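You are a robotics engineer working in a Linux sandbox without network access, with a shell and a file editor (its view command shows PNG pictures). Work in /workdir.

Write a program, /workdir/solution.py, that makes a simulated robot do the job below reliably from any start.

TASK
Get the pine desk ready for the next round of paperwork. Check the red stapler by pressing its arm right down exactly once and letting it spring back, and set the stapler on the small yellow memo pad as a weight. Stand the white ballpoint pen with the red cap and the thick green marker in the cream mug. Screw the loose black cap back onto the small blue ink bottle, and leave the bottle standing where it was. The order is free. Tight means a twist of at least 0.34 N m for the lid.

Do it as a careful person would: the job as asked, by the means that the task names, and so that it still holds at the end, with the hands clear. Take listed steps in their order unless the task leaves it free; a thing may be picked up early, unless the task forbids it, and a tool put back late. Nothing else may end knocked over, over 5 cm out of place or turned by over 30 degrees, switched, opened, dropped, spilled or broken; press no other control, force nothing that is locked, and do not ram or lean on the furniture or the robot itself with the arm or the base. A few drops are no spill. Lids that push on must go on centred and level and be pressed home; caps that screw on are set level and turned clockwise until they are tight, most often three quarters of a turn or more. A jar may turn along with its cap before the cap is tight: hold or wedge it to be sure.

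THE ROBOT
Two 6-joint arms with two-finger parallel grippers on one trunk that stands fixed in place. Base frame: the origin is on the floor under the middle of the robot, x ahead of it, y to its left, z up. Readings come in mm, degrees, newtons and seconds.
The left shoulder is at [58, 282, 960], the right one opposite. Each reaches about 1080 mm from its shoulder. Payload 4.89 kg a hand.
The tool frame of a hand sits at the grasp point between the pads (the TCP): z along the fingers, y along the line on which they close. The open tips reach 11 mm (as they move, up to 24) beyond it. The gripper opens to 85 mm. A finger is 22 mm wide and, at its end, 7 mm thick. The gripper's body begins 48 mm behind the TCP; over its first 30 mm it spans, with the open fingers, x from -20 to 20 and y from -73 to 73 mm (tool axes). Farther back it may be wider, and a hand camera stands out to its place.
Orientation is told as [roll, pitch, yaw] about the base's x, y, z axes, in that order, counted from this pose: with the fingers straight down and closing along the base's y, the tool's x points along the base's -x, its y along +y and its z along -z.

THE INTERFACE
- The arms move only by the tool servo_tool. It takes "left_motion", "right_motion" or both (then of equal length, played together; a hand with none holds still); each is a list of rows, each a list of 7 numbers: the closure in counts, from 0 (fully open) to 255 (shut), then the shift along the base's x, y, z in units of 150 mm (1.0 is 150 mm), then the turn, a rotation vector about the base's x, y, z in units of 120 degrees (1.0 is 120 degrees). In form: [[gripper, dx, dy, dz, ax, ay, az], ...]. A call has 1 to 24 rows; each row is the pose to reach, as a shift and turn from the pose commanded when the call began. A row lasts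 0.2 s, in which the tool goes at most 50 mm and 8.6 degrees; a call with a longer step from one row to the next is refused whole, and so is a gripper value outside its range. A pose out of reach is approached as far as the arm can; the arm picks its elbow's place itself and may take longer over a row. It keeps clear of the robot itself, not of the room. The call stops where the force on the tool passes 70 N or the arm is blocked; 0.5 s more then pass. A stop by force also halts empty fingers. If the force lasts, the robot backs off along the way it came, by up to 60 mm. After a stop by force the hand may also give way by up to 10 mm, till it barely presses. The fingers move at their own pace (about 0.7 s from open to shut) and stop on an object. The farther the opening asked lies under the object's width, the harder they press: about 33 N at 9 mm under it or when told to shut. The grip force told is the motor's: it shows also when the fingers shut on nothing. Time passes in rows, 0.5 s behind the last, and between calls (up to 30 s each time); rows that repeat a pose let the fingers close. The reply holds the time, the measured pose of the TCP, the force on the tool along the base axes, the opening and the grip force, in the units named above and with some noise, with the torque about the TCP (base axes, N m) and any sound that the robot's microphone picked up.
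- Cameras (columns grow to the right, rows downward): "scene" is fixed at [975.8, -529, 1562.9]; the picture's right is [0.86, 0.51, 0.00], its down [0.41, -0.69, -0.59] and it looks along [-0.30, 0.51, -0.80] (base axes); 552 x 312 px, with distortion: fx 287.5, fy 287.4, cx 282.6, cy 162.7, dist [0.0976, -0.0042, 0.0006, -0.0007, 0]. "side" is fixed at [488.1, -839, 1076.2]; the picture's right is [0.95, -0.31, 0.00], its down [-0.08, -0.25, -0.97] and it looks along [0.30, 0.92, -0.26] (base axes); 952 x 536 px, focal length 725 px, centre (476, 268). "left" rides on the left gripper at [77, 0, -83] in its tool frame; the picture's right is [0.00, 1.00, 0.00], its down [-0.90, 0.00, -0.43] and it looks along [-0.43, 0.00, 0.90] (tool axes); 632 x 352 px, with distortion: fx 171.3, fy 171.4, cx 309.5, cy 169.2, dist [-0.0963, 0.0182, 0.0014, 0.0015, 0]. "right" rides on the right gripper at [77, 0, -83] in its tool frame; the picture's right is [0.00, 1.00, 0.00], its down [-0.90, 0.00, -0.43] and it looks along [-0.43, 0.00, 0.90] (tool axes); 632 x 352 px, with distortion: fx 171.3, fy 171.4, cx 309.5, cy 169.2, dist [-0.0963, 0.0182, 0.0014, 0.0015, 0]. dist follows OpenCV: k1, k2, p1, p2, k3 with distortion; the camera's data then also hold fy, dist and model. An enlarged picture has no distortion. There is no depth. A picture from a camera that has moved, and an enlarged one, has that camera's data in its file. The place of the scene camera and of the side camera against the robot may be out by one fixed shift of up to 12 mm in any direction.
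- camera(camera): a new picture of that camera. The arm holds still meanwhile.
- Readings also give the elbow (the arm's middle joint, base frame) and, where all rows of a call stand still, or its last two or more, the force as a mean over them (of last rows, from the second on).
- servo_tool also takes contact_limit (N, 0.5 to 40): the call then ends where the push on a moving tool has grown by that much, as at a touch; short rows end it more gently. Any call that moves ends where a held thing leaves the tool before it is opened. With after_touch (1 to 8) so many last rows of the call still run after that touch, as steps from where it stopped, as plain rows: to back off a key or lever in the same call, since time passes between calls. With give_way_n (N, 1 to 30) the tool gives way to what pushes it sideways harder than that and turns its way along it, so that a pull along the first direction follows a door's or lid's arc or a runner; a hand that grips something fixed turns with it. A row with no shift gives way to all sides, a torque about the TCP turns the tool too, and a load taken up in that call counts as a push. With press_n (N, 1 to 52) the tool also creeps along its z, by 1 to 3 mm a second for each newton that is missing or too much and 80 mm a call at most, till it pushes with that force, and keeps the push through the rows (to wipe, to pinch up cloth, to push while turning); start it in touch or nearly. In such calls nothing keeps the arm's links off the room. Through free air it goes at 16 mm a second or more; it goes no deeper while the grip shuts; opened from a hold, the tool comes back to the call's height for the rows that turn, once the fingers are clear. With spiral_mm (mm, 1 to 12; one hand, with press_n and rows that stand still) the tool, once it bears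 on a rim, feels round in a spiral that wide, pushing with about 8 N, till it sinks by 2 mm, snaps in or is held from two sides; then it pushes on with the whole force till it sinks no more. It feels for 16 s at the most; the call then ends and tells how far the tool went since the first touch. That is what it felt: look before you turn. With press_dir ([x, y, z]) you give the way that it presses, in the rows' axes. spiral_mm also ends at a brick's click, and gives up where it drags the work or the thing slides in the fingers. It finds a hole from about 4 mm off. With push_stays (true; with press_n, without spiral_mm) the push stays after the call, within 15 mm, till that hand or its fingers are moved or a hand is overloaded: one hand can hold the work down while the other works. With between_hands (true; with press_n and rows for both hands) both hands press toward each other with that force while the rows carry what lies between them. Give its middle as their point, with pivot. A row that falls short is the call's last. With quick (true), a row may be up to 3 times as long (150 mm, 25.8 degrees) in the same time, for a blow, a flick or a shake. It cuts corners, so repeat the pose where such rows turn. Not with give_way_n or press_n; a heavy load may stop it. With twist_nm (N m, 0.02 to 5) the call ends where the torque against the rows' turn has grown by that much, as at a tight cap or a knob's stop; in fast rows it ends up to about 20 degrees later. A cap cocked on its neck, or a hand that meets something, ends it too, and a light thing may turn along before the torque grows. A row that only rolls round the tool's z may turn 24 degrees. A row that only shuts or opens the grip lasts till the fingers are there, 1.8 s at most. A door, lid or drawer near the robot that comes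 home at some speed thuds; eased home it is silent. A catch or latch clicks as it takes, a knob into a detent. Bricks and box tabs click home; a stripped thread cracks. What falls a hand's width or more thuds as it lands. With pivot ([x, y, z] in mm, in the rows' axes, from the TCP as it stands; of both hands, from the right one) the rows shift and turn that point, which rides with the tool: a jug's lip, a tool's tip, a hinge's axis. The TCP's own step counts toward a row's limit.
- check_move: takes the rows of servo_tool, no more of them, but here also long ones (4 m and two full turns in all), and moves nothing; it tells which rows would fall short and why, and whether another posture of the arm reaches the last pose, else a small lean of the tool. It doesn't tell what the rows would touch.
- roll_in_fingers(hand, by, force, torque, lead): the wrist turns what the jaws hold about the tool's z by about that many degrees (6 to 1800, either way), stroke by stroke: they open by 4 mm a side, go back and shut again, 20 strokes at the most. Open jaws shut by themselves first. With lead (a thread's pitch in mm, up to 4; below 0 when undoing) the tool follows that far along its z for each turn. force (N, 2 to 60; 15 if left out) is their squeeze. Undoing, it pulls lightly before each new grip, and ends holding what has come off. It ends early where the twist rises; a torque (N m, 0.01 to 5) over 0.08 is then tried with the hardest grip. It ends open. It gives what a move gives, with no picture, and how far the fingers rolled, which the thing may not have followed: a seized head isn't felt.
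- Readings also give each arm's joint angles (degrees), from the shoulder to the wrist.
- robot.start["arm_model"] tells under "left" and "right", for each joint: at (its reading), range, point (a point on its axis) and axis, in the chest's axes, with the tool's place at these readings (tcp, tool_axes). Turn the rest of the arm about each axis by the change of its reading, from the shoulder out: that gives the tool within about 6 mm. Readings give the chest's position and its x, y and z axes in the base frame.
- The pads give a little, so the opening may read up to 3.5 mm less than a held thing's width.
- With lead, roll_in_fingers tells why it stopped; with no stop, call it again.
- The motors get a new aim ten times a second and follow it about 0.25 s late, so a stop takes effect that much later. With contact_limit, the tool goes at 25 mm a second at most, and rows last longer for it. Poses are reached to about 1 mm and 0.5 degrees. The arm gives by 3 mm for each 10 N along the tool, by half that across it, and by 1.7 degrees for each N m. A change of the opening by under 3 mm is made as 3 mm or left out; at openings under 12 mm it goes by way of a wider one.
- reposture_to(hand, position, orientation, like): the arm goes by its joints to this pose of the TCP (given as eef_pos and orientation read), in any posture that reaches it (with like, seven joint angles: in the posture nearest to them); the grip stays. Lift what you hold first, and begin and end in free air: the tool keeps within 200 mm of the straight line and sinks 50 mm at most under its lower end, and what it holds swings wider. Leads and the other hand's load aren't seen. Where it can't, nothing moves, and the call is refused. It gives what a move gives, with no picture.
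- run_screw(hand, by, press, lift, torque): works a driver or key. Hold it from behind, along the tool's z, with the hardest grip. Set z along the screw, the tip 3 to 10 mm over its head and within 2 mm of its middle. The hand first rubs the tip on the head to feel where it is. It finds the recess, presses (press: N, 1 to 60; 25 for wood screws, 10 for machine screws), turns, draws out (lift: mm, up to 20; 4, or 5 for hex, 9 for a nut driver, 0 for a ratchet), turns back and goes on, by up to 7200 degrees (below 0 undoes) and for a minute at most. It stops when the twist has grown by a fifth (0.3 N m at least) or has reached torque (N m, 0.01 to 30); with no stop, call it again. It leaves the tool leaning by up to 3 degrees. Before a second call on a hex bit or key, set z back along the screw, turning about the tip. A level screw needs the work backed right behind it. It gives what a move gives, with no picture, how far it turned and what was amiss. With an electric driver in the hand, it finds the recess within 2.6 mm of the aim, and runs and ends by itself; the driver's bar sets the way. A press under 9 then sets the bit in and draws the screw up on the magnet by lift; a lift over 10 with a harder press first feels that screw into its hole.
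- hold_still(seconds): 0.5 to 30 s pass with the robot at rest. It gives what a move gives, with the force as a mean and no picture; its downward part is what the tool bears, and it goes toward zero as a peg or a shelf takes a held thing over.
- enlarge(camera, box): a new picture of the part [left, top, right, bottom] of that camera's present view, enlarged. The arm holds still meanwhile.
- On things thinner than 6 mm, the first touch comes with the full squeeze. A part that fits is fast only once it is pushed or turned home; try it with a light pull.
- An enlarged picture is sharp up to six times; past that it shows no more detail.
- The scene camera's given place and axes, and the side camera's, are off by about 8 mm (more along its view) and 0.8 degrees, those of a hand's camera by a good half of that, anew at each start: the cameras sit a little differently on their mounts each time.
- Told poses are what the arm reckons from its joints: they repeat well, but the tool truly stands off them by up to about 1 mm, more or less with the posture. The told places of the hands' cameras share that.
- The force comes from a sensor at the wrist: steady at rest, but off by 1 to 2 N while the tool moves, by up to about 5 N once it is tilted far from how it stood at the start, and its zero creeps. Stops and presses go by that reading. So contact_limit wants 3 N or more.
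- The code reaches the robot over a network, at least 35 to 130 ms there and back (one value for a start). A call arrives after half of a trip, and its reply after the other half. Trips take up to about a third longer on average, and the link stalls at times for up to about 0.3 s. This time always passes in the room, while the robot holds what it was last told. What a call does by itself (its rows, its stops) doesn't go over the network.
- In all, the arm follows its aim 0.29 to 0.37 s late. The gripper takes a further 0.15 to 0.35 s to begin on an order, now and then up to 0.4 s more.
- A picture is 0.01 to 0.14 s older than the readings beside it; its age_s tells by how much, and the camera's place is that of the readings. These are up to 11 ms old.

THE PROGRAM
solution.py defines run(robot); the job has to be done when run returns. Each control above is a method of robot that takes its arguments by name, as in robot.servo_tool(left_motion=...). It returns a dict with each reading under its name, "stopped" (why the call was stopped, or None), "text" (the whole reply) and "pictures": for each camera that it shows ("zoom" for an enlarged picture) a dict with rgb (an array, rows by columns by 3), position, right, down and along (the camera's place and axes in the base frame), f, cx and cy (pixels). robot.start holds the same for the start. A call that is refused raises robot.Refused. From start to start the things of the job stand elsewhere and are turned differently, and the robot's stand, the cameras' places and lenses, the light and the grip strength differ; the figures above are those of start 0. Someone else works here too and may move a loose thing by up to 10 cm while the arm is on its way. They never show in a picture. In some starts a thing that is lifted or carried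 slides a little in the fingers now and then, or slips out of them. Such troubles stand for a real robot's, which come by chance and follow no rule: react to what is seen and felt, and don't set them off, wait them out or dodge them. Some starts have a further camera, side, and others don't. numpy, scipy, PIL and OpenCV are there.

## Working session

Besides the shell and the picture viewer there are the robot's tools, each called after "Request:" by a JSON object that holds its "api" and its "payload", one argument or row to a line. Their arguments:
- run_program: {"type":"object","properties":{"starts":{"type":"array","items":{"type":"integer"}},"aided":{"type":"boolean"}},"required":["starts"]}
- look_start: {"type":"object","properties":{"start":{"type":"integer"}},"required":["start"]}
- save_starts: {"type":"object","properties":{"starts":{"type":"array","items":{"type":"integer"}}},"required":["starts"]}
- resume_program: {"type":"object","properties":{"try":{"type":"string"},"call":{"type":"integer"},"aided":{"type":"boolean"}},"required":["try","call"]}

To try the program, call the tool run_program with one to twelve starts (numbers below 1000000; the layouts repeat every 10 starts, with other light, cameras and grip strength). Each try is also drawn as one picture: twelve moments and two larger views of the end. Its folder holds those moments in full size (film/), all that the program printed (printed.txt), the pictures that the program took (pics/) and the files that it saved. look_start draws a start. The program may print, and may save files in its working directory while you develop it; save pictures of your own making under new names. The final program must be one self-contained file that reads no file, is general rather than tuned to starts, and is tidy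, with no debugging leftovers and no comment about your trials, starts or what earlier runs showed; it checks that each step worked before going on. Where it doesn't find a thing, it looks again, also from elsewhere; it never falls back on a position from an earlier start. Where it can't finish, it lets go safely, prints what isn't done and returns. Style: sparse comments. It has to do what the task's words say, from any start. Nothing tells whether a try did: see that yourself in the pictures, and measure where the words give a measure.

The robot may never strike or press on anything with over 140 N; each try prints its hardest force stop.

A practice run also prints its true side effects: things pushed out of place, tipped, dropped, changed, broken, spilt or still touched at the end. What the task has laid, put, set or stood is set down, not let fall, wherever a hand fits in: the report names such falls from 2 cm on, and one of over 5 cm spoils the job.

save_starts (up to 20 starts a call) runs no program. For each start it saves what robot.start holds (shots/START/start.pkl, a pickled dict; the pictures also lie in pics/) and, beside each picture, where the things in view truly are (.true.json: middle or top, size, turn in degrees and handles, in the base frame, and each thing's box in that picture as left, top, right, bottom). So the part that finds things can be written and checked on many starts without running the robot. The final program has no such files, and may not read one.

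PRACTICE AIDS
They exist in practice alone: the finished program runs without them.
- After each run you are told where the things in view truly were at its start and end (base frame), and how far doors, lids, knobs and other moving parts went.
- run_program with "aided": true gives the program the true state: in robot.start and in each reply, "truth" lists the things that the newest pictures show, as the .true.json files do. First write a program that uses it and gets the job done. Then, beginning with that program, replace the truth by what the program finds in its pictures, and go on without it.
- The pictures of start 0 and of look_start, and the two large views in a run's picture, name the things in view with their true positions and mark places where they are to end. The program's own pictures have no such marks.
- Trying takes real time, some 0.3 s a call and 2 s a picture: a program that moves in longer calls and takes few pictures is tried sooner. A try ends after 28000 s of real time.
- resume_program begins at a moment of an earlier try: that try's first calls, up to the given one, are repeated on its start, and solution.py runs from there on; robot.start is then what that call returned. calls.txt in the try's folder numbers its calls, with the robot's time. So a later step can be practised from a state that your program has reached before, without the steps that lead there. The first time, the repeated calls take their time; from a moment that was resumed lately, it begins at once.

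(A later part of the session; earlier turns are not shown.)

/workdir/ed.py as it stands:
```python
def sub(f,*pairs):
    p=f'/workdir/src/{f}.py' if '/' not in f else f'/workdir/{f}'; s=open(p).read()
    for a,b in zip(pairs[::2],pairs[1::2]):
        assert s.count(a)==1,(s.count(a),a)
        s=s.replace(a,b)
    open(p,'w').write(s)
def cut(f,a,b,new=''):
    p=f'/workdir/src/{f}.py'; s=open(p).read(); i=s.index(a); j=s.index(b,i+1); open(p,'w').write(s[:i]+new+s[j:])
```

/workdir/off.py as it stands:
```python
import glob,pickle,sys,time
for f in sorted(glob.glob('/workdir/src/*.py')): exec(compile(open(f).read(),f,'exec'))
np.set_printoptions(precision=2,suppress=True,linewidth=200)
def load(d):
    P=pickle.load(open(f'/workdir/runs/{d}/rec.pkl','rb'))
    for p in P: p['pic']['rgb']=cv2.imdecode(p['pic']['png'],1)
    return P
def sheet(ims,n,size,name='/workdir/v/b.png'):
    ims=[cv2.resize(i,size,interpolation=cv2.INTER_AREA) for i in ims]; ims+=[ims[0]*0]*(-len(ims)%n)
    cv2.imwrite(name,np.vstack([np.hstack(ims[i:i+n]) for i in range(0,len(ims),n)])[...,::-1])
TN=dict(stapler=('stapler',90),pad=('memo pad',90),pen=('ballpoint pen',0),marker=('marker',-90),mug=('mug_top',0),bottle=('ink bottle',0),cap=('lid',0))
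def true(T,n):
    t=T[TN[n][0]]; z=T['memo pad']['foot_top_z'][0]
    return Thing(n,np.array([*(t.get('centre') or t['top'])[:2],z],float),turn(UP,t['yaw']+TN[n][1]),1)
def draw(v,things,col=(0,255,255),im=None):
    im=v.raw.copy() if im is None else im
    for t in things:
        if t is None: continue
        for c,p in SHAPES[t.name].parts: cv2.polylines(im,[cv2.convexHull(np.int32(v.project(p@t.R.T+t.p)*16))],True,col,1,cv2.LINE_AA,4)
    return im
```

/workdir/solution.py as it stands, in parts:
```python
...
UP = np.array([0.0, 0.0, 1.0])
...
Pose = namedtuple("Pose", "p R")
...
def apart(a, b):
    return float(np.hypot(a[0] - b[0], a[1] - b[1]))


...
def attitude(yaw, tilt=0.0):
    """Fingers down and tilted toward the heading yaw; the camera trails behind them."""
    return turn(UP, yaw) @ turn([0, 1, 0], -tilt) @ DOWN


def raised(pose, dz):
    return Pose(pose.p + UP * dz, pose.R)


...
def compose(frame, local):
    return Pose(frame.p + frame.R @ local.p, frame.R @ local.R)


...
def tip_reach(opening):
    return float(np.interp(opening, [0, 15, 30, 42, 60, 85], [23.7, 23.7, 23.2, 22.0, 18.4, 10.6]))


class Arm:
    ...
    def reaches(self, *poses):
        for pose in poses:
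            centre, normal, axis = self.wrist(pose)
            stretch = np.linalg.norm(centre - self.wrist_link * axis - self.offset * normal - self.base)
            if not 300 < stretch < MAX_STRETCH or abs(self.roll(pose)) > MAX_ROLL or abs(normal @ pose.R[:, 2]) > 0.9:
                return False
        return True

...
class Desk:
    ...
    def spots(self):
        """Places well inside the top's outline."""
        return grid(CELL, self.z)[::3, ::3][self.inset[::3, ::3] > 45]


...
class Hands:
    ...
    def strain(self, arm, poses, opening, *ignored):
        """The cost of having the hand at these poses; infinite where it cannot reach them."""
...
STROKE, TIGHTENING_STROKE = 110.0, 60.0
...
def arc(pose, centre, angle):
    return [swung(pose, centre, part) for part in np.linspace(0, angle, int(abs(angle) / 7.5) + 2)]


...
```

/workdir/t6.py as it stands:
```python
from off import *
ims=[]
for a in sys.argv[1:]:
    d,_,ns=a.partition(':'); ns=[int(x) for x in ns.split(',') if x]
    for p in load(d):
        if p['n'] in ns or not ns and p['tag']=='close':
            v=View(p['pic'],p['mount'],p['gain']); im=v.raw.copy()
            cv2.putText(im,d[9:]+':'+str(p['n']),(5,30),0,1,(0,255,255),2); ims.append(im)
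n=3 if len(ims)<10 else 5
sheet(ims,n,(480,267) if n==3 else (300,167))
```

Request:
{"api": "run_program", "payload": {
  "starts": [41,42,43,45,47,48,49],
  "aided": true
}}

```text
start 41: the program ran to its end; ended at 469 s after 282 calls; force stops 0; side effects: none; picture: runs/035_start41/film.png
truly, at the start (base frame, mm): stapler arm middle [856.0, -112.0, 795.0], turned to -0.0 degrees (shut 0.0, open 7.0); stapler middle [862.0, -113.0, 776.0], turned -97.0 degrees; memo pad middle [902.0, 53.0, 763.0], turned -97.0 degrees; ballpoint pen middle [740.0, -208.0, 764.0], turned 83.0 degrees; mug top [779.0, -305.0, 766.0], turned -97.0 degrees; marker middle [841.0, -495.0, 766.0], turned 117.0 degrees; ink bottle middle [934.0, 262.0, 785.0], turned -4.0 degrees; mug middle [777.0, -322.0, 806.0], turned -97.0 degrees; blue phone stand back rest middle [962.0, -412.0, 809.0], turned to 27.0 degrees (shut 10.0, open 84.0); lid middle [768.0, 29.0, 764.0], turned -97.0 degrees; blue phone stand middle [962.0, -412.0, 766.0], turned -112.0 degrees
truly, at the end (base frame, mm): stapler arm middle [902.0, 45.0, 803.0], turned to -0.0 degrees (shut 0.0, open 7.0); stapler middle [903.0, 51.0, 784.0], turned -6.0 degrees; memo pad middle [902.0, 53.0, 763.0], turned -97.0 degrees; ballpoint pen middle [783.0, -316.0, 826.0], turned -62.0 degrees; mug top [779.0, -305.0, 766.0], turned -97.0 degrees; marker middle [792.0, -294.0, 833.0], turned -13.0 degrees; ink bottle middle [936.0, 263.0, 785.0], turned 15.0 degrees; mug middle [777.0, -322.0, 806.0], turned -97.0 degrees
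truly, parts that move: stapler arm turns from 0 (shut) to 7 (open) degrees: -0 at the start, -0 to 7.3 on the way, -0 at the end; blue phone stand back rest turns from 10 (shut) to 84 (open) degrees: 27 at the start, 27 to 27 on the way, 27 at the end; mouse left button slides from 0 (shut) to 2 (open) mm: -0 at the start, -0 to -0 on the way, -0 at the end; mouse right button slides from 0 (shut) to 2 (open) mm: -0 at the start, -0 to -0 on the way, -0 at the end; memo holder jaw turns from 0 (shut) to 25 (open) degrees: -0 at the start, -0 to -0 on the way, -0 at the end; answering machine page key slides from 0 (shut) to 2 (open) mm: -0 at the start, -0 to -0 on the way, -0 at the end; keyboard number pad zero key slides from 0 (shut) to 3 (open) mm: -0 at the start, -0 to -0 on the way, -0 at the end; keyboard right key slides from 0 (shut) to 3 (open) mm: -0 at the start, -0 to -0 on the way, -0 at the end
Setback: the pad is no longer under the hand
The desk is ready.

start 42: the program ran to its end; ended at 542 s after 333 calls; force stops 0; side effects: none; picture: runs/035_start42/film.png
truly, at the start (base frame, mm): stapler arm middle [905.0, -22.0, 777.0], turned to -0.0 degrees (shut 0.0, open 7.0); stapler middle [911.0, -22.0, 757.0], turned -93.0 degrees; memo pad middle [941.0, 146.0, 744.0], turned -93.0 degrees; ballpoint pen middle [795.0, -125.0, 745.0], turned 87.0 degrees; mug top [840.0, -219.0, 747.0], turned -93.0 degrees; marker middle [817.0, -610.0, 747.0], turned 70.0 degrees; ink bottle middle [898.0, 385.0, 767.0], turned -133.0 degrees; lid middle [809.0, 114.0, 746.0], turned -93.0 degrees; mug middle [839.0, -236.0, 788.0], turned -93.0 degrees; green phone stand back rest middle [1051.0, 227.0, 790.0], turned to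 27.0 degrees (shut 10.0, open 84.0); green phone stand middle [1051.0, 227.0, 747.0], turned -93.0 degrees
truly, at the end (base frame, mm): stapler arm middle [938.0, 141.0, 785.0], turned to -0.0 degrees (shut 0.0, open 7.0); stapler middle [941.0, 146.0, 765.0], turned -34.0 degrees; memo pad middle [942.0, 146.0, 744.0], turned -93.0 degrees; ballpoint pen middle [827.0, -207.0, 809.0], turned 87.0 degrees; mug top [840.0, -219.0, 747.0], turned -93.0 degrees; marker middle [851.0, -213.0, 810.0], turned -42.0 degrees; ink bottle middle [899.0, 386.0, 767.0], turned -141.0 degrees; mug middle [839.0, -236.0, 788.0], turned -93.0 degrees; lid middle [899.0, 386.0, 791.0], turned 57.0 degrees
truly, parts that move: stapler arm turns from 0 (shut) to 7 (open) degrees: -0 at the start, -0 to 7.3 on the way, -0 at the end; green phone stand back rest turns from 10 (shut) to 84 (open) degrees: 27 at the start, 27 to 27 on the way, 27 at the end; blue phone stand back rest turns from 10 (shut) to 84 (open) degrees: 27 at the start, 27 to 27 on the way, 27 at the end; mouse left button slides from 0 (shut) to 2 (open) mm: -0 at the start, -0 to -0 on the way, -0 at the end; mouse right button slides from 0 (shut) to 2 (open) mm: -0 at the start, -0 to -0 on the way, -0 at the end; keyboard number pad zero key slides from 0 (shut) to 3 (open) mm: -0 at the start, -0 to -0 on the way, -0 at the end; keyboard number pad three key slides from 0 (shut) to 3 (open) mm: -0 at the start, -0 to -0 on the way, -0 at the end; keyboard number pad two key slides from 0 (shut) to 3 (open) mm: -0 at the start, -0 to -0 on the way, -0 at the end
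Setback: the stapler is no longer under the hand
Setback: the right arm was stopped: stopped in row 7 (right hand): the held thing left the tool; the commanded pose is now the measured one
Setback: the right arm was stopped: stopped in row 5 (right hand): the held thing left the tool; the commanded pose is now the measured one
The desk is ready.

start 43: the program ran to its end; ended at 371 s after 227 calls; force stops 0; side effects: none; picture: runs/035_start43/film.png
truly, at the start (base frame, mm): stapler arm middle [882.0, -78.0, 780.0], turned to -0.0 degrees (shut 0.0, open 7.0); stapler middle [888.0, -79.0, 760.0], turned -97.0 degrees; memo pad middle [928.0, 87.0, 747.0], turned -97.0 degrees; ballpoint pen middle [766.0, -175.0, 748.0], turned 83.0 degrees; mug top [806.0, -271.0, 750.0], turned -97.0 degrees; marker middle [815.0, -573.0, 750.0], turned 9.0 degrees; ink bottle middle [834.0, 265.0, 770.0], turned -176.0 degrees; mug middle [803.0, -289.0, 791.0], turned -97.0 degrees; blue phone stand back rest middle [989.0, -378.0, 793.0], turned to 27.0 degrees (shut 10.0, open 84.0); blue phone stand middle [989.0, -378.0, 750.0], turned -112.0 degrees; lid middle [794.0, 63.0, 749.0], turned -97.0 degrees; mouse middle [1012.0, -527.0, 764.0], turned -72.0 degrees; mouse pad middle [1002.0, -525.0, 745.0], turned -97.0 degrees; mouse left button middle [1035.0, -507.0, 774.0], slid to -0.0 (shut 0.0, open 2.0); mouse right button middle [1042.0, -528.0, 774.0], slid to -0.0 (shut 0.0, open 2.0)
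truly, at the end (base frame, mm): stapler arm middle [930.0, 96.0, 788.0], turned to -0.0 degrees (shut 0.0, open 7.0); stapler middle [929.0, 90.0, 768.0], turned 173.0 degrees; memo pad middle [928.0, 87.0, 747.0], turned -97.0 degrees; ballpoint pen middle [794.0, -260.0, 811.0], turned 90.0 degrees; mug top [805.0, -271.0, 750.0], turned -97.0 degrees; marker middle [817.0, -266.0, 813.0], turned 80.0 degrees; ink bottle middle [833.0, 264.0, 770.0], turned -177.0 degrees; mug middle [803.0, -289.0, 791.0], turned -97.0 degrees; lid middle [833.0, 264.0, 794.0], turned 91.0 degrees
truly, parts that move: stapler arm turns from 0 (shut) to 7 (open) degrees: -0 at the start, -0 to 7.3 on the way, -0 at the end; blue phone stand back rest turns from 10 (shut) to 84 (open) degrees: 27 at the start, 27 to 27 on the way, 27 at the end; mouse left button slides from 0 (shut) to 2 (open) mm: -0 at the start, -0 to -0 on the way, -0 at the end; mouse right button slides from 0 (shut) to 2 (open) mm: -0 at the start, -0 to -0 on the way, -0 at the end; memo holder jaw turns from 0 (shut) to 25 (open) degrees: -0 at the start, -0 to -0 on the way, -0 at the end; answering machine page key slides from 0 (shut) to 2 (open) mm: -0 at the start, -0 to -0 on the way, -0 at the end; keyboard number pad zero key slides from 0 (shut) to 3 (open) mm: -0 at the start, -0 to -0 on the way, -0 at the end; keyboard right key slides from 0 (shut) to 3 (open) mm: -0 at the start, -0 to -0 on the way, -0 at the end
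The desk is ready.

start 45: the program ran to its end; ended at 376 s after 225 calls; force stops 0; side effects: none; picture: runs/035_start45/film.png
truly, at the start (base frame, mm): stapler arm middle [848.0, 122.0, 783.0], turned to -0.0 degrees (shut 0.0, open 7.0); stapler middle [854.0, 123.0, 764.0], turned -85.0 degrees; memo pad middle [859.0, 294.0, 751.0], turned -85.0 degrees; ballpoint pen middle [754.0, 5.0, 752.0], turned 95.0 degrees; mug top [812.0, -82.0, 754.0], turned -85.0 degrees; marker middle [940.0, -311.0, 754.0], turned 173.0 degrees; ink bottle middle [723.0, 398.0, 773.0], turned -110.0 degrees; mug middle [813.0, -99.0, 794.0], turned -85.0 degrees; lid middle [733.0, 243.0, 752.0], turned -85.0 degrees
truly, at the end (base frame, mm): stapler arm middle [859.0, 291.0, 791.0], turned to -0.0 degrees (shut 0.0, open 7.0); stapler middle [859.0, 297.0, 772.0], turned 5.0 degrees; memo pad middle [859.0, 294.0, 751.0], turned -85.0 degrees; ballpoint pen middle [823.0, -95.0, 817.0], turned -39.0 degrees; mug top [812.0, -82.0, 754.0], turned -85.0 degrees; marker middle [822.0, -82.0, 816.0], turned -97.0 degrees; ink bottle middle [722.0, 397.0, 773.0], turned -105.0 degrees; lid middle [722.0, 397.0, 798.0], turned 106.0 degrees
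truly, parts that move: stapler arm turns from 0 (shut) to 7 (open) degrees: -0 at the start, -0 to 7.3 on the way, -0 at the end; pine desk right first drawer slides from 0 (shut) to 400 (open) mm: 0 at the start, 0 to 0 on the way, 0 at the end; mouse right button slides from 0 (shut) to 2 (open) mm: -0 at the start, -0 to -0 on the way, -0 at the end; mouse left button slides from 0 (shut) to 2 (open) mm: -0 at the start, -0 to -0 on the way, -0 at the end; memo holder jaw turns from 0 (shut) to 25 (open) degrees: -0 at the start, -0 to -0 on the way, -0 at the end; blue phone stand back rest turns from 10 (shut) to 84 (open) degrees: 27 at the start, 27 to 27 on the way, 27 at the end; keyboard number pad zero key slides from 0 (shut) to 3 (open) mm: -0 at the start, -0 to -0 on the way, -0 at the end; keyboard right key slides from 0 (shut) to 3 (open) mm: -0 at the start, -0 to -0 on the way, -0 at the end
The desk is ready.

start 47: the program ran to its end; ended at 499 s after 302 calls; force stops 0; side effects: none; picture: runs/035_start47/film.png
truly, at the start (base frame, mm): stapler arm middle [848.0, -38.0, 786.0], turned to -0.0 degrees (shut 0.0, open 7.0); stapler middle [854.0, -38.0, 766.0], turned -92.0 degrees; memo pad middle [881.0, 131.0, 753.0], turned -92.0 degrees; ballpoint pen middle [740.0, -143.0, 754.0], turned 88.0 degrees; mug top [786.0, -236.0, 756.0], turned -92.0 degrees; marker middle [750.0, -603.0, 756.0], turned -40.0 degrees; ink bottle middle [749.0, 379.0, 776.0], turned 104.0 degrees; mug middle [785.0, -254.0, 797.0], turned -92.0 degrees; lid middle [749.0, 96.0, 755.0], turned -92.0 degrees
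truly, at the end (base frame, mm): stapler arm middle [881.0, 124.0, 794.0], turned to -0.0 degrees (shut 0.0, open 7.0); stapler middle [881.0, 130.0, 774.0], turned -3.0 degrees; memo pad middle [881.0, 131.0, 753.0], turned -92.0 degrees; ballpoint pen middle [794.0, -248.0, 817.0], turned -87.0 degrees; mug top [786.0, -236.0, 756.0], turned -92.0 degrees; marker middle [802.0, -233.0, 822.0], turned -65.0 degrees; ink bottle middle [747.0, 380.0, 776.0], turned 99.0 degrees; lid middle [747.0, 380.0, 800.0], turned 56.0 degrees; mug middle [785.0, -254.0, 797.0], turned -92.0 degrees
truly, parts that move: stapler arm turns from 0 (shut) to 7 (open) degrees: -0 at the start, -0 to 7.3 on the way, -0 at the end; blue phone stand back rest turns from 10 (shut) to 84 (open) degrees: 27 at the start, 27 to 27 on the way, 27 at the end; mouse left button slides from 0 (shut) to 2 (open) mm: -0 at the start, -0 to -0 on the way, -0 at the end; mouse right button slides from 0 (shut) to 2 (open) mm: -0 at the start, -0 to -0 on the way, -0 at the end; memo holder jaw turns from 0 (shut) to 25 (open) degrees: -0 at the start, -0 to -0 on the way, -0 at the end; keyboard number pad zero key slides from 0 (shut) to 3 (open) mm: -0 at the start, -0 to -0 on the way, -0 at the end; keyboard number pad three key slides from 0 (shut) to 3 (open) mm: -0 at the start, -0 to -0 on the way, -0 at the end; keyboard number pad two key slides from 0 (shut) to 3 (open) mm: -0 at the start, -0 to -0 on the way, -0 at the end
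Setback: the right arm was stopped: stopped in row 6 (right hand): the held thing left the tool; the commanded pose is now the measured one
Setback: the right arm was stopped: stopped in row 8 (right hand): the held thing left the tool; the commanded pose is now the measured one
The desk is ready.

start 48: the program ran to its end; ended at 421 s after 260 calls; force stops 0; side effects: none; picture: runs/035_start48/film.png
truly, at the start (base frame, mm): stapler arm middle [887.0, 21.0, 778.0], turned to -0.0 degrees (shut 0.0, open 7.0); stapler middle [893.0, 22.0, 759.0], turned -89.0 degrees; memo pad middle [910.0, 192.0, 746.0], turned -89.0 degrees; ballpoint pen middle [784.0, -89.0, 746.0], turned 91.0 degrees; mug top [836.0, -179.0, 749.0], turned -89.0 degrees; marker middle [812.0, -407.0, 749.0], turned 77.0 degrees; ink bottle middle [880.0, 288.0, 768.0], turned -51.0 degrees; mug middle [836.0, -197.0, 789.0], turned -89.0 degrees; lid middle [781.0, 150.0, 747.0], turned -89.0 degrees; green phone stand back rest middle [1014.0, 280.0, 792.0], turned to 27.0 degrees (shut 10.0, open 84.0); green phone stand middle [1014.0, 280.0, 749.0], turned -89.0 degrees; keyboard control key middle [1058.0, 226.0, 762.0], slid to -0.0 (shut 0.0, open 3.0); blue phone stand back rest middle [1032.0, -261.0, 792.0], turned to 27.0 degrees (shut 10.0, open 84.0)
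truly, at the end (base frame, mm): stapler arm middle [910.0, 185.0, 786.0], turned to -0.0 degrees (shut 0.0, open 7.0); stapler middle [910.0, 191.0, 767.0], turned 1.0 degrees; memo pad middle [910.0, 192.0, 746.0], turned -89.0 degrees; ballpoint pen middle [846.0, -171.0, 809.0], turned 34.0 degrees; mug top [836.0, -179.0, 749.0], turned -89.0 degrees; marker middle [846.0, -183.0, 811.0], turned 90.0 degrees; ink bottle middle [881.0, 290.0, 768.0], turned -28.0 degrees; lid middle [881.0, 290.0, 793.0], turned 122.0 degrees; mug middle [836.0, -197.0, 789.0], turned -89.0 degrees
truly, parts that move: stapler arm turns from 0 (shut) to 7 (open) degrees: -0 at the start, -0 to 7.3 on the way, -0 at the end; green phone stand back rest turns from 10 (shut) to 84 (open) degrees: 27 at the start, 27 to 27 on the way, 27 at the end; keyboard control key slides from 0 (shut) to 3 (open) mm: -0 at the start, -0 to -0 on the way, -0 at the end; blue phone stand back rest turns from 10 (shut) to 84 (open) degrees: 27 at the start, 27 to 27 on the way, 27 at the end; mouse left button slides from 0 (shut) to 2 (open) mm: -0 at the start, -0 to -0 on the way, -0 at the end; mouse right button slides from 0 (shut) to 2 (open) mm: -0 at the start, -0 to -0 on the way, -0 at the end; memo holder jaw turns from 0 (shut) to 25 (open) degrees: -0 at the start, -0 to -0 on the way, -0 at the end; pine desk right first drawer slides from 0 (shut) to 400 (open) mm: 0 at the start, 0 to 0 on the way, 0 at the end
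Setback: the right hand met something on its way down
The desk is ready.

start 49: the program ran to its end; ended at 426 s after 264 calls; force stops 0; side effects: none; picture: runs/035_start49/film.png
truly, at the start (base frame, mm): stapler arm middle [871.0, 24.0, 791.0], turned to -0.0 degrees (shut 0.0, open 7.0); stapler middle [877.0, 24.0, 772.0], turned -93.0 degrees; memo pad middle [906.0, 193.0, 759.0], turned -93.0 degrees; ballpoint pen middle [762.0, -79.0, 759.0], turned 87.0 degrees; mug top [808.0, -173.0, 762.0], turned -93.0 degrees; marker middle [743.0, -536.0, 762.0], turned 71.0 degrees; ink bottle middle [887.0, 413.0, 781.0], turned -44.0 degrees; lid middle [774.0, 159.0, 760.0], turned -93.0 degrees; mug middle [807.0, -191.0, 802.0], turned -93.0 degrees
truly, at the end (base frame, mm): stapler arm middle [900.0, 190.0, 799.0], turned to -0.0 degrees (shut 0.0, open 7.0); stapler middle [905.0, 193.0, 780.0], turned -63.0 degrees; memo pad middle [906.0, 193.0, 759.0], turned -93.0 degrees; ballpoint pen middle [825.0, -184.0, 826.0], turned -4.0 degrees; mug top [808.0, -173.0, 762.0], turned -93.0 degrees; marker middle [817.0, -171.0, 824.0], turned 84.0 degrees; ink bottle middle [887.0, 413.0, 781.0], turned -58.0 degrees; mug middle [807.0, -191.0, 802.0], turned -93.0 degrees; lid middle [887.0, 413.0, 806.0], turned 52.0 degrees
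truly, parts that move: stapler arm turns from 0 (shut) to 7 (open) degrees: -0 at the start, -0 to 7.3 on the way, -0 at the end; mouse left button slides from 0 (shut) to 2 (open) mm: -0 at the start, -0 to -0 on the way, -0 at the end; mouse right button slides from 0 (shut) to 2 (open) mm: -0 at the start, -0 to -0 on the way, -0 at the end; blue phone stand back rest turns from 10 (shut) to 84 (open) degrees: 27 at the start, 27 to 27 on the way, 27 at the end; memo holder jaw turns from 0 (shut) to 25 (open) degrees: -0 at the start, -0 to -0 on the way, -0 at the end; pine desk right first drawer slides from 0 (shut) to 400 (open) mm: 0 at the start, 0 to 0 on the way, 0 at the end; keyboard number pad three key slides from 0 (shut) to 3 (open) mm: -0 at the start, -0 to -0 on the way, -0 at the end; keyboard number pad zero key slides from 0 (shut) to 3 (open) mm: -0 at the start, -0 to -0 on the way, -0 at the end
Setback: the pen is no longer under the hand
The desk is ready.
```

```bash
cd /workdir && ./ev 035 'EVENT slide|FAILED|EVENT moved (memo|stapler|mark|ball|mug)|TW |stays pad' 200 90 | sed 's/the held thing left the tool.*/LEFT/; s/Setback: //; s/stopped in row/r/' | grep -v 'stays pad 0.[89]'; ./ev 035 'ran down' 120 | grep -o 'yaw: [-0-9]*' | paste - -
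```

```text
== 035_start43
[114 191] TW most 0.54 (41.4, 41.5) 7@-9,-177 10@-19,-177 9@-29,-177 9@-39,-177 14@-49,-177 12@-59,-177 9@-69,-177 24@-79,-177 28@-82,-177 39@-85,-177 47@-88,-177 50@-90,-177 54@-93,-177
[166 272] EVENT slide stapler [-1.5 -0.5 1. ] tilt 0 z [791, 825] w 28.2 down [ 0.5 -0. 0.8]
[167 272] stays pad 0.55 6
== 035_start45
[114 198] TW most 0.54 (39.7, 39.3) -5@-52,-113 -4@-62,-113 -1@-72,-113 -3@-82,-113 -5@-92,-113 -4@-102,-113 -6@-112,-113 -9@-123,-113 6@-132,-113 35@-142,-113 41@-144,-114 47@-147,-114 54@-149,-114
[132 232] EVENT slide ink bottle [ 1. -0.4 15. ] tilt 1 z [747, 800] w 41.9 down [-0. 0. 1.]
[164 275] EVENT slide stapler [-0.4 1.8 2.9] tilt 2 z [790, 828] w 28 down [-0. -0. 1.]
[165 275] stays pad 0.69 2.83
== 035_start48
[114 193] TW most 0.53 (41.6, 41.4) -0@-121,-58 -8@-131,-58 1@-141,-58 11@-151,-58 6@-161,-58 10@-171,-58 8@179,-58 3@169,-58 26@160,-59 33@158,-59 39@155,-59 49@152,-59 53@149,-59
[168 271] stays pad 0.73 2
[197 321] EVENT moved ballpoint pen [784, -89, 746] [-23. 57. 0.] yaw -161 tilt 90 last seen 196
[198 322] FAILED the right hand met something on its way down
== 035_start49
[118 198] TW most 0.51 (24.9, 25.3) 9@-179,-53 2@171,-53 8@161,-53 2@151,-53 2@141,-53 2@131,-53 25@122,-54 26@120,-54 39@116,-54 47@114,-54 51@111,-54 47@110,-56 47@110,-59
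[200 324] EVENT moved ballpoint pen [762, -79, 759] [-11. -65. 0.] yaw -13 tilt 90 last seen 199
[202 326] FAILED the pen is no longer under the hand
== 035_start41
[38 72] EVENT slide lid [-0.8 -0.3 -1.7] tilt 0 z [812, 823] w 29.6 down [-0. -0. 1.]
[124 204] TW most 0.52 (29.4, 29.2) 4@-180,22 7@170,22 9@160,22 5@150,22 13@140,22 11@130,22 11@120,22 20@110,22 25@107,22 27@105,22 39@103,21 46@100,21 52@97,21
[142 238] EVENT slide ink bottle [-4.1 -0.1 37.3] tilt 1 z [759, 812] w 29.6 down [ 0. -0. 1.]
[177 293] EVENT slide stapler [1.5 0.5 1.9] tilt 1 z [802, 839] w 28 down [0.5 0. 0.8]
[178 293] stays pad 0.49 2.83
[178 293] FAILED the pad is no longer under the hand
[181 298] EVENT slide stapler [ 0.7 -0.2 4.3] tilt 2 z [811, 849] w 28 down [0.5 0. 0.8]
[237 403] EVENT slide marker [-0.8 0.1 3.3] tilt 79 z [858, 986] w 14.8 down [ 0.7 -0.3 0.7]
== 035_start47
[114 197] TW most 0.57 (35.3, 32.2) 8@42,100 6@33,100 2@22,100 7@13,100 7@2,100 4@-8,100 5@-18,100 12@-28,100 35@-35,98 37@-36,96 38@-39,96 50@-41,95 57@-44,95
[132 229] EVENT slide ink bottle [ 1.1 -0.3 15.6] tilt 0 z [749, 802] w 42.8 down [-0. -0. 1.]
[186 314] EVENT slide marker [ 21.6 -19.8 82. ] tilt 60 z [746, 767] w 0 down [0.1 0.2 1. ]
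[186 314] FAILED the right arm was stopped: r 6 (right hand): LEFT
[222 372] EVENT slide marker [ 35. -36.6 103.1] tilt 60 z [746, 767] w 0 down [0.3 0.1 1. ]
[222 372] FAILED the right arm was stopped: r 8 (right hand): LEFT
[259 437] EVENT slide marker [-0.3 0.5 2.3] tilt 71 z [756, 891] w 14.4 down [0.8 0. 0.6]
[276 460] EVENT slide ballpoint pen [-1.2 -1.1 1.5] tilt 158 z [862, 995] w 9.1 down [ 0.8 -0. 0.6]
== 035_start42
[116 196] TW most 0.59 (36, 35.7) 7@-79,-144 8@-89,-144 4@-99,-144 6@-109,-144 1@-119,-144 3@-129,-144 5@-139,-144 24@-148,-144 32@-152,-144 42@-154,-144 48@-157,-144 52@-159,-145 59@-162,-145
[143 242] EVENT moved stapler [911, -22, 757] [41. 41. 0.] yaw 4 tilt 0 last seen 142
[145 243] FAILED the stapler is no longer under the hand
[217 353] EVENT slide marker [-27.9 -39.4 113.7] tilt 180 z [740, 754] w 0 down [-0.1 -0.1 1. ]
[217 353] FAILED the right arm was stopped: r 7 (right hand): LEFT
[253 411] EVENT slide marker [-37.9 -27.8 108.9] tilt 120 z [737, 758] w 0 down [-0.2 -0. 1. ]
[253 411] FAILED the right arm was stopped: r 5 (right hand): LEFT
yaw: -117	yaw: -177
yaw: -105	yaw: -113
yaw: -109	yaw: -58
yaw: -143	yaw: -53
yaw: -118	yaw: -7
yaw: -148	yaw: 100
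yaw: -144	yaw: -144
```

```bash
cd /workdir && for d in runs/035* runs/031*; do echo $d; awk '/shut bottle/{b=1; s=$0} /shut (cap|stap|mark|pen)/{b=0} b&&/route/{print} b&&/set down/{print substr(s,1,60), $0}' $d/log.txt | sed -E 's/ +/ /g' | cut -c1-200; done; python3 t6.py 035_start41:14,16,18
```

```text
runs/035_start41
[63 113] shut bottle l [929 264 788] y0 t36 43.2 [-0.9 2.8 [68 122] set down [808 103 788] y30 t36
[141 233] route l [816 104 800] y-0 t-0 ['[816 104 815] y-0 t-0', '[798 264 815] y0 t-0', '[933 261 815] y0 t-0', '[933 261 800] y0 t-0'] cpu0.3
[140 232] shut bottle l [816 104 785] y-0 t-0 43.2 [0.4 0.1 [145 241] set down [933 261 785] y0 t-0
runs/035_start42
[53 102] shut bottle l [899 385 767] y0 t-0 43.5 [ 0.8 -0.3 [58 110] set down [816 296 767] y0 t-0
[132 224] shut bottle l [815 296 767] y0 t-0 43.5 [ 0.6 -0.1 [137 232] set down [898 386 767] y-0 t0
runs/035_start43
[53 101] shut bottle l [835 266 771] y0 t-0 43.5 [-0.1 -0.1 [58 108] set down [837 254 770] y-0 t0
[130 218] shut bottle l [836 254 771] y0 t-0 43.5 [-0.4 0.5 [135 225] set down [834 265 771] y-0 t0
runs/035_start45
[55 107] shut bottle l [724 398 774] y0 t-0 43.5 [-0.2 -0.1 [60 116] set down [774 317 774] y0 t-0
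[130 228] shut bottle l [776 317 774] y30 t-0 43.5 [ 0. -0. [135 236] set down [724 398 774] y30 t-0
runs/035_start47
[53 104] shut bottle l [751 381 776] y0 t-0 43.1 [-0.6 -0.4 [58 112] set down [753 317 776] y-0 t-0
[130 225] shut bottle l [752 317 776] y0 t-0 43.5 [-0.5 0.3 [135 233] set down [749 379 776] y-0 t-0
runs/035_start48
[53 102] shut bottle l [876 290 771] y-30 t24 43.5 [ 0.5 -0. [58 110] set down [791 257 771] y-30 t24
[130 220] shut bottle l [795 253 768] y0 t-0 43.9 [ 0.1 -0.5 [135 228] set down [881 290 769] y30 t-0
runs/035_start49
[53 102] shut bottle l [888 412 782] y0 t-0 43.5 [-0.6 -1. [58 110] set down [795 338 782] y0 t-0
[134 226] shut bottle l [795 339 782] y0 t-0 44.0 [-0.6 -0.4 [139 234] set down [887 413 782] y0 t-0
runs/031_start34
[53 100] shut bottle l [801 388 786] y0 t-0 43.7 [-0.3 -0.4 [58 108] set down [774 317 787] y-0 t-0
[134 221] shut bottle l [774 317 786] y0 t-0 43.7 [-0.7 -0.9 [139 229] set down [802 391 786] y-0 t0
runs/031_start35
[53 101] shut bottle l [724 396 767] y30 t-0 43.3 [0.2 0. 0 [58 110] set down [774 233 767] y30 t-0
[126 215] shut bottle l [774 234 767] y-30 t-0 43.5 [-0.5 0 [131 224] set down [722 397 768] y-30 t-0
runs/031_start36
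[53 106] shut bottle l [942 353 770] y0 t24 42.5 [0.2 0.5 1. [58 115] set down [811 275 770] y0 t24
[130 228] shut bottle l [816 272 767] y0 t-0 43.7 [ 0.2 -0.4 [135 238] set down [946 353 767] y0 t0
runs/031_start37
[54 110] route l [750 380 807] y-150 t12 ['[837 299 807] y-150 t12', '[818 213 807] y-150 t12'] cpu0.0
[53 109] shut bottle l [750 380 787] y-150 t12 42.8 [-0.9 -0 [58 118] set down [818 213 787] y-150 t12
[127 233] route l [817 212 805] y0 t-0 ['[822 331 805] y0 t-0', '[749 379 805] y0 t-0'] cpu0.1
[126 232] shut bottle l [817 212 785] y0 t-0 42.5 [ 0.4 -0.9 [131 242] set down [749 379 785] y0 t-0
runs/031_start38
[57 107] shut bottle l [876 289 780] y-30 t24 43.6 [ 1. -0. [62 115] set down [791 257 780] y-30 t24
[134 223] shut bottle l [796 254 778] y0 t-0 43.6 [-0.5 -0.4 [139 232] set down [881 288 778] y0 t-0
runs/031_start39
[53 105] shut bottle l [888 414 773] y0 t-0 42.8 [ 0. -0.1 [58 113] set down [796 317 773] y0 t-0
[128 224] shut bottle l [806 318 773] y0 t-0 43.1 [-0.2 0. [133 233] set down [887 412 773] y-0 t0
```

View /workdir/v/b.png

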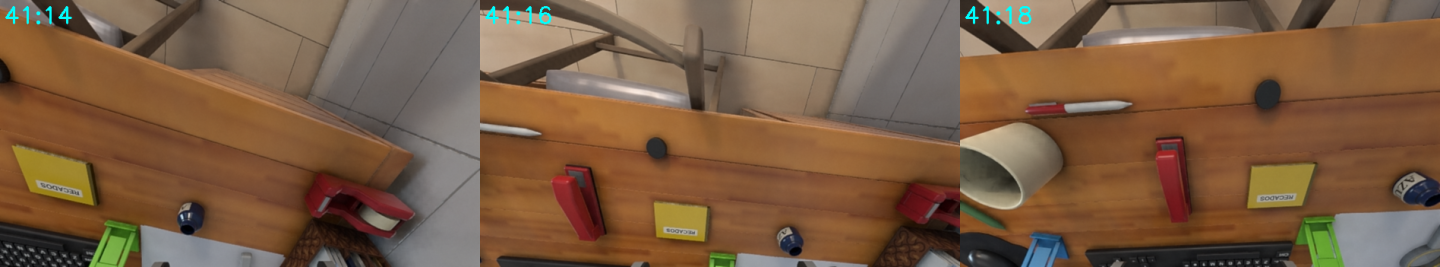

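```bash
cd /workdir && python3 - <<'E'
from ed import sub
sub('5_hands','''                onward = min((toll for toll, target in targets if arm.reaches(raised(compose(target, grip), lift))),
                             default=np.inf if targets else 0)
''','''                onward = min((toll + self.strain(arm, [raised(compose(target, grip), lift)], opening, name)
                              for toll, target in targets), default=0)
''',
'''        options = [(0.2 * apart(spot, (800, 150)), Pose(spot + tip_reach(0) * UP, attitude(0))) for spot in self.desk.spots()]
''','''        options = [(0.2 * apart(spot, (800, 150)), Pose(spot + tip_reach(0) * UP, attitude(0)))
                   for spot in self.desk.spots()]
''',
'''        options = [(toll + np.linalg.norm(shift), Pose(pose.p + shift, R)) for toll, R in ((0, pose.R), (80, attitude(0, 15)))
''','''        options = [(toll + np.linalg.norm(shift), Pose(pose.p + shift, R))
                   for toll, R in ((0, pose.R), (80, attitude(0, 15)))
''')
sub('6_job','''            return (self.strain(self.right, [hold, raised(hold, 70)], 64.0, "bottle")
                    + self.strain(self.left, [raised(twist, 35), *arc(twist, place, -TIGHTENING_STROKE)[::3]], 52.0, "bottle"))
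''','''            stroke = arc(twist, place, -TIGHTENING_STROKE)[::3]
            return (self.strain(self.right, [hold, raised(hold, 70)], 64.0, "bottle")
                    + self.strain(self.left, [raised(twist, 35), *stroke], 52.0, "bottle"))
''')
sub('3_things','return score > 0.5 and','return score > 0.42 and')
E
grep -h 'stays' runs/0[23]*/log.txt | awk '$5<0.58{print $4,$5,$6}' | sort | uniq -c | sort -k2,2 -k3,3n | head -40; cat src/*.py > solution.py; python3 -m py_compile solution.py
```

```text
      1 marker 0.0 0.0
      1 mug 0.52 27.2
      1 pad 0.44 48.0
      1 pad 0.49 2.83
      1 pad 0.55 6.0
      2 pen 0.0 0.0
      1 stapler 0.0 0.0
      1 stapler 0.42 51.88
      1 stapler 0.5 58.41
      1 stapler 0.55 4.47
      1 stapler 0.56 4.47
```

```bash
cd /workdir && rm -rf src_v4; cp -r src src_v4
```

```text
(no output)
```

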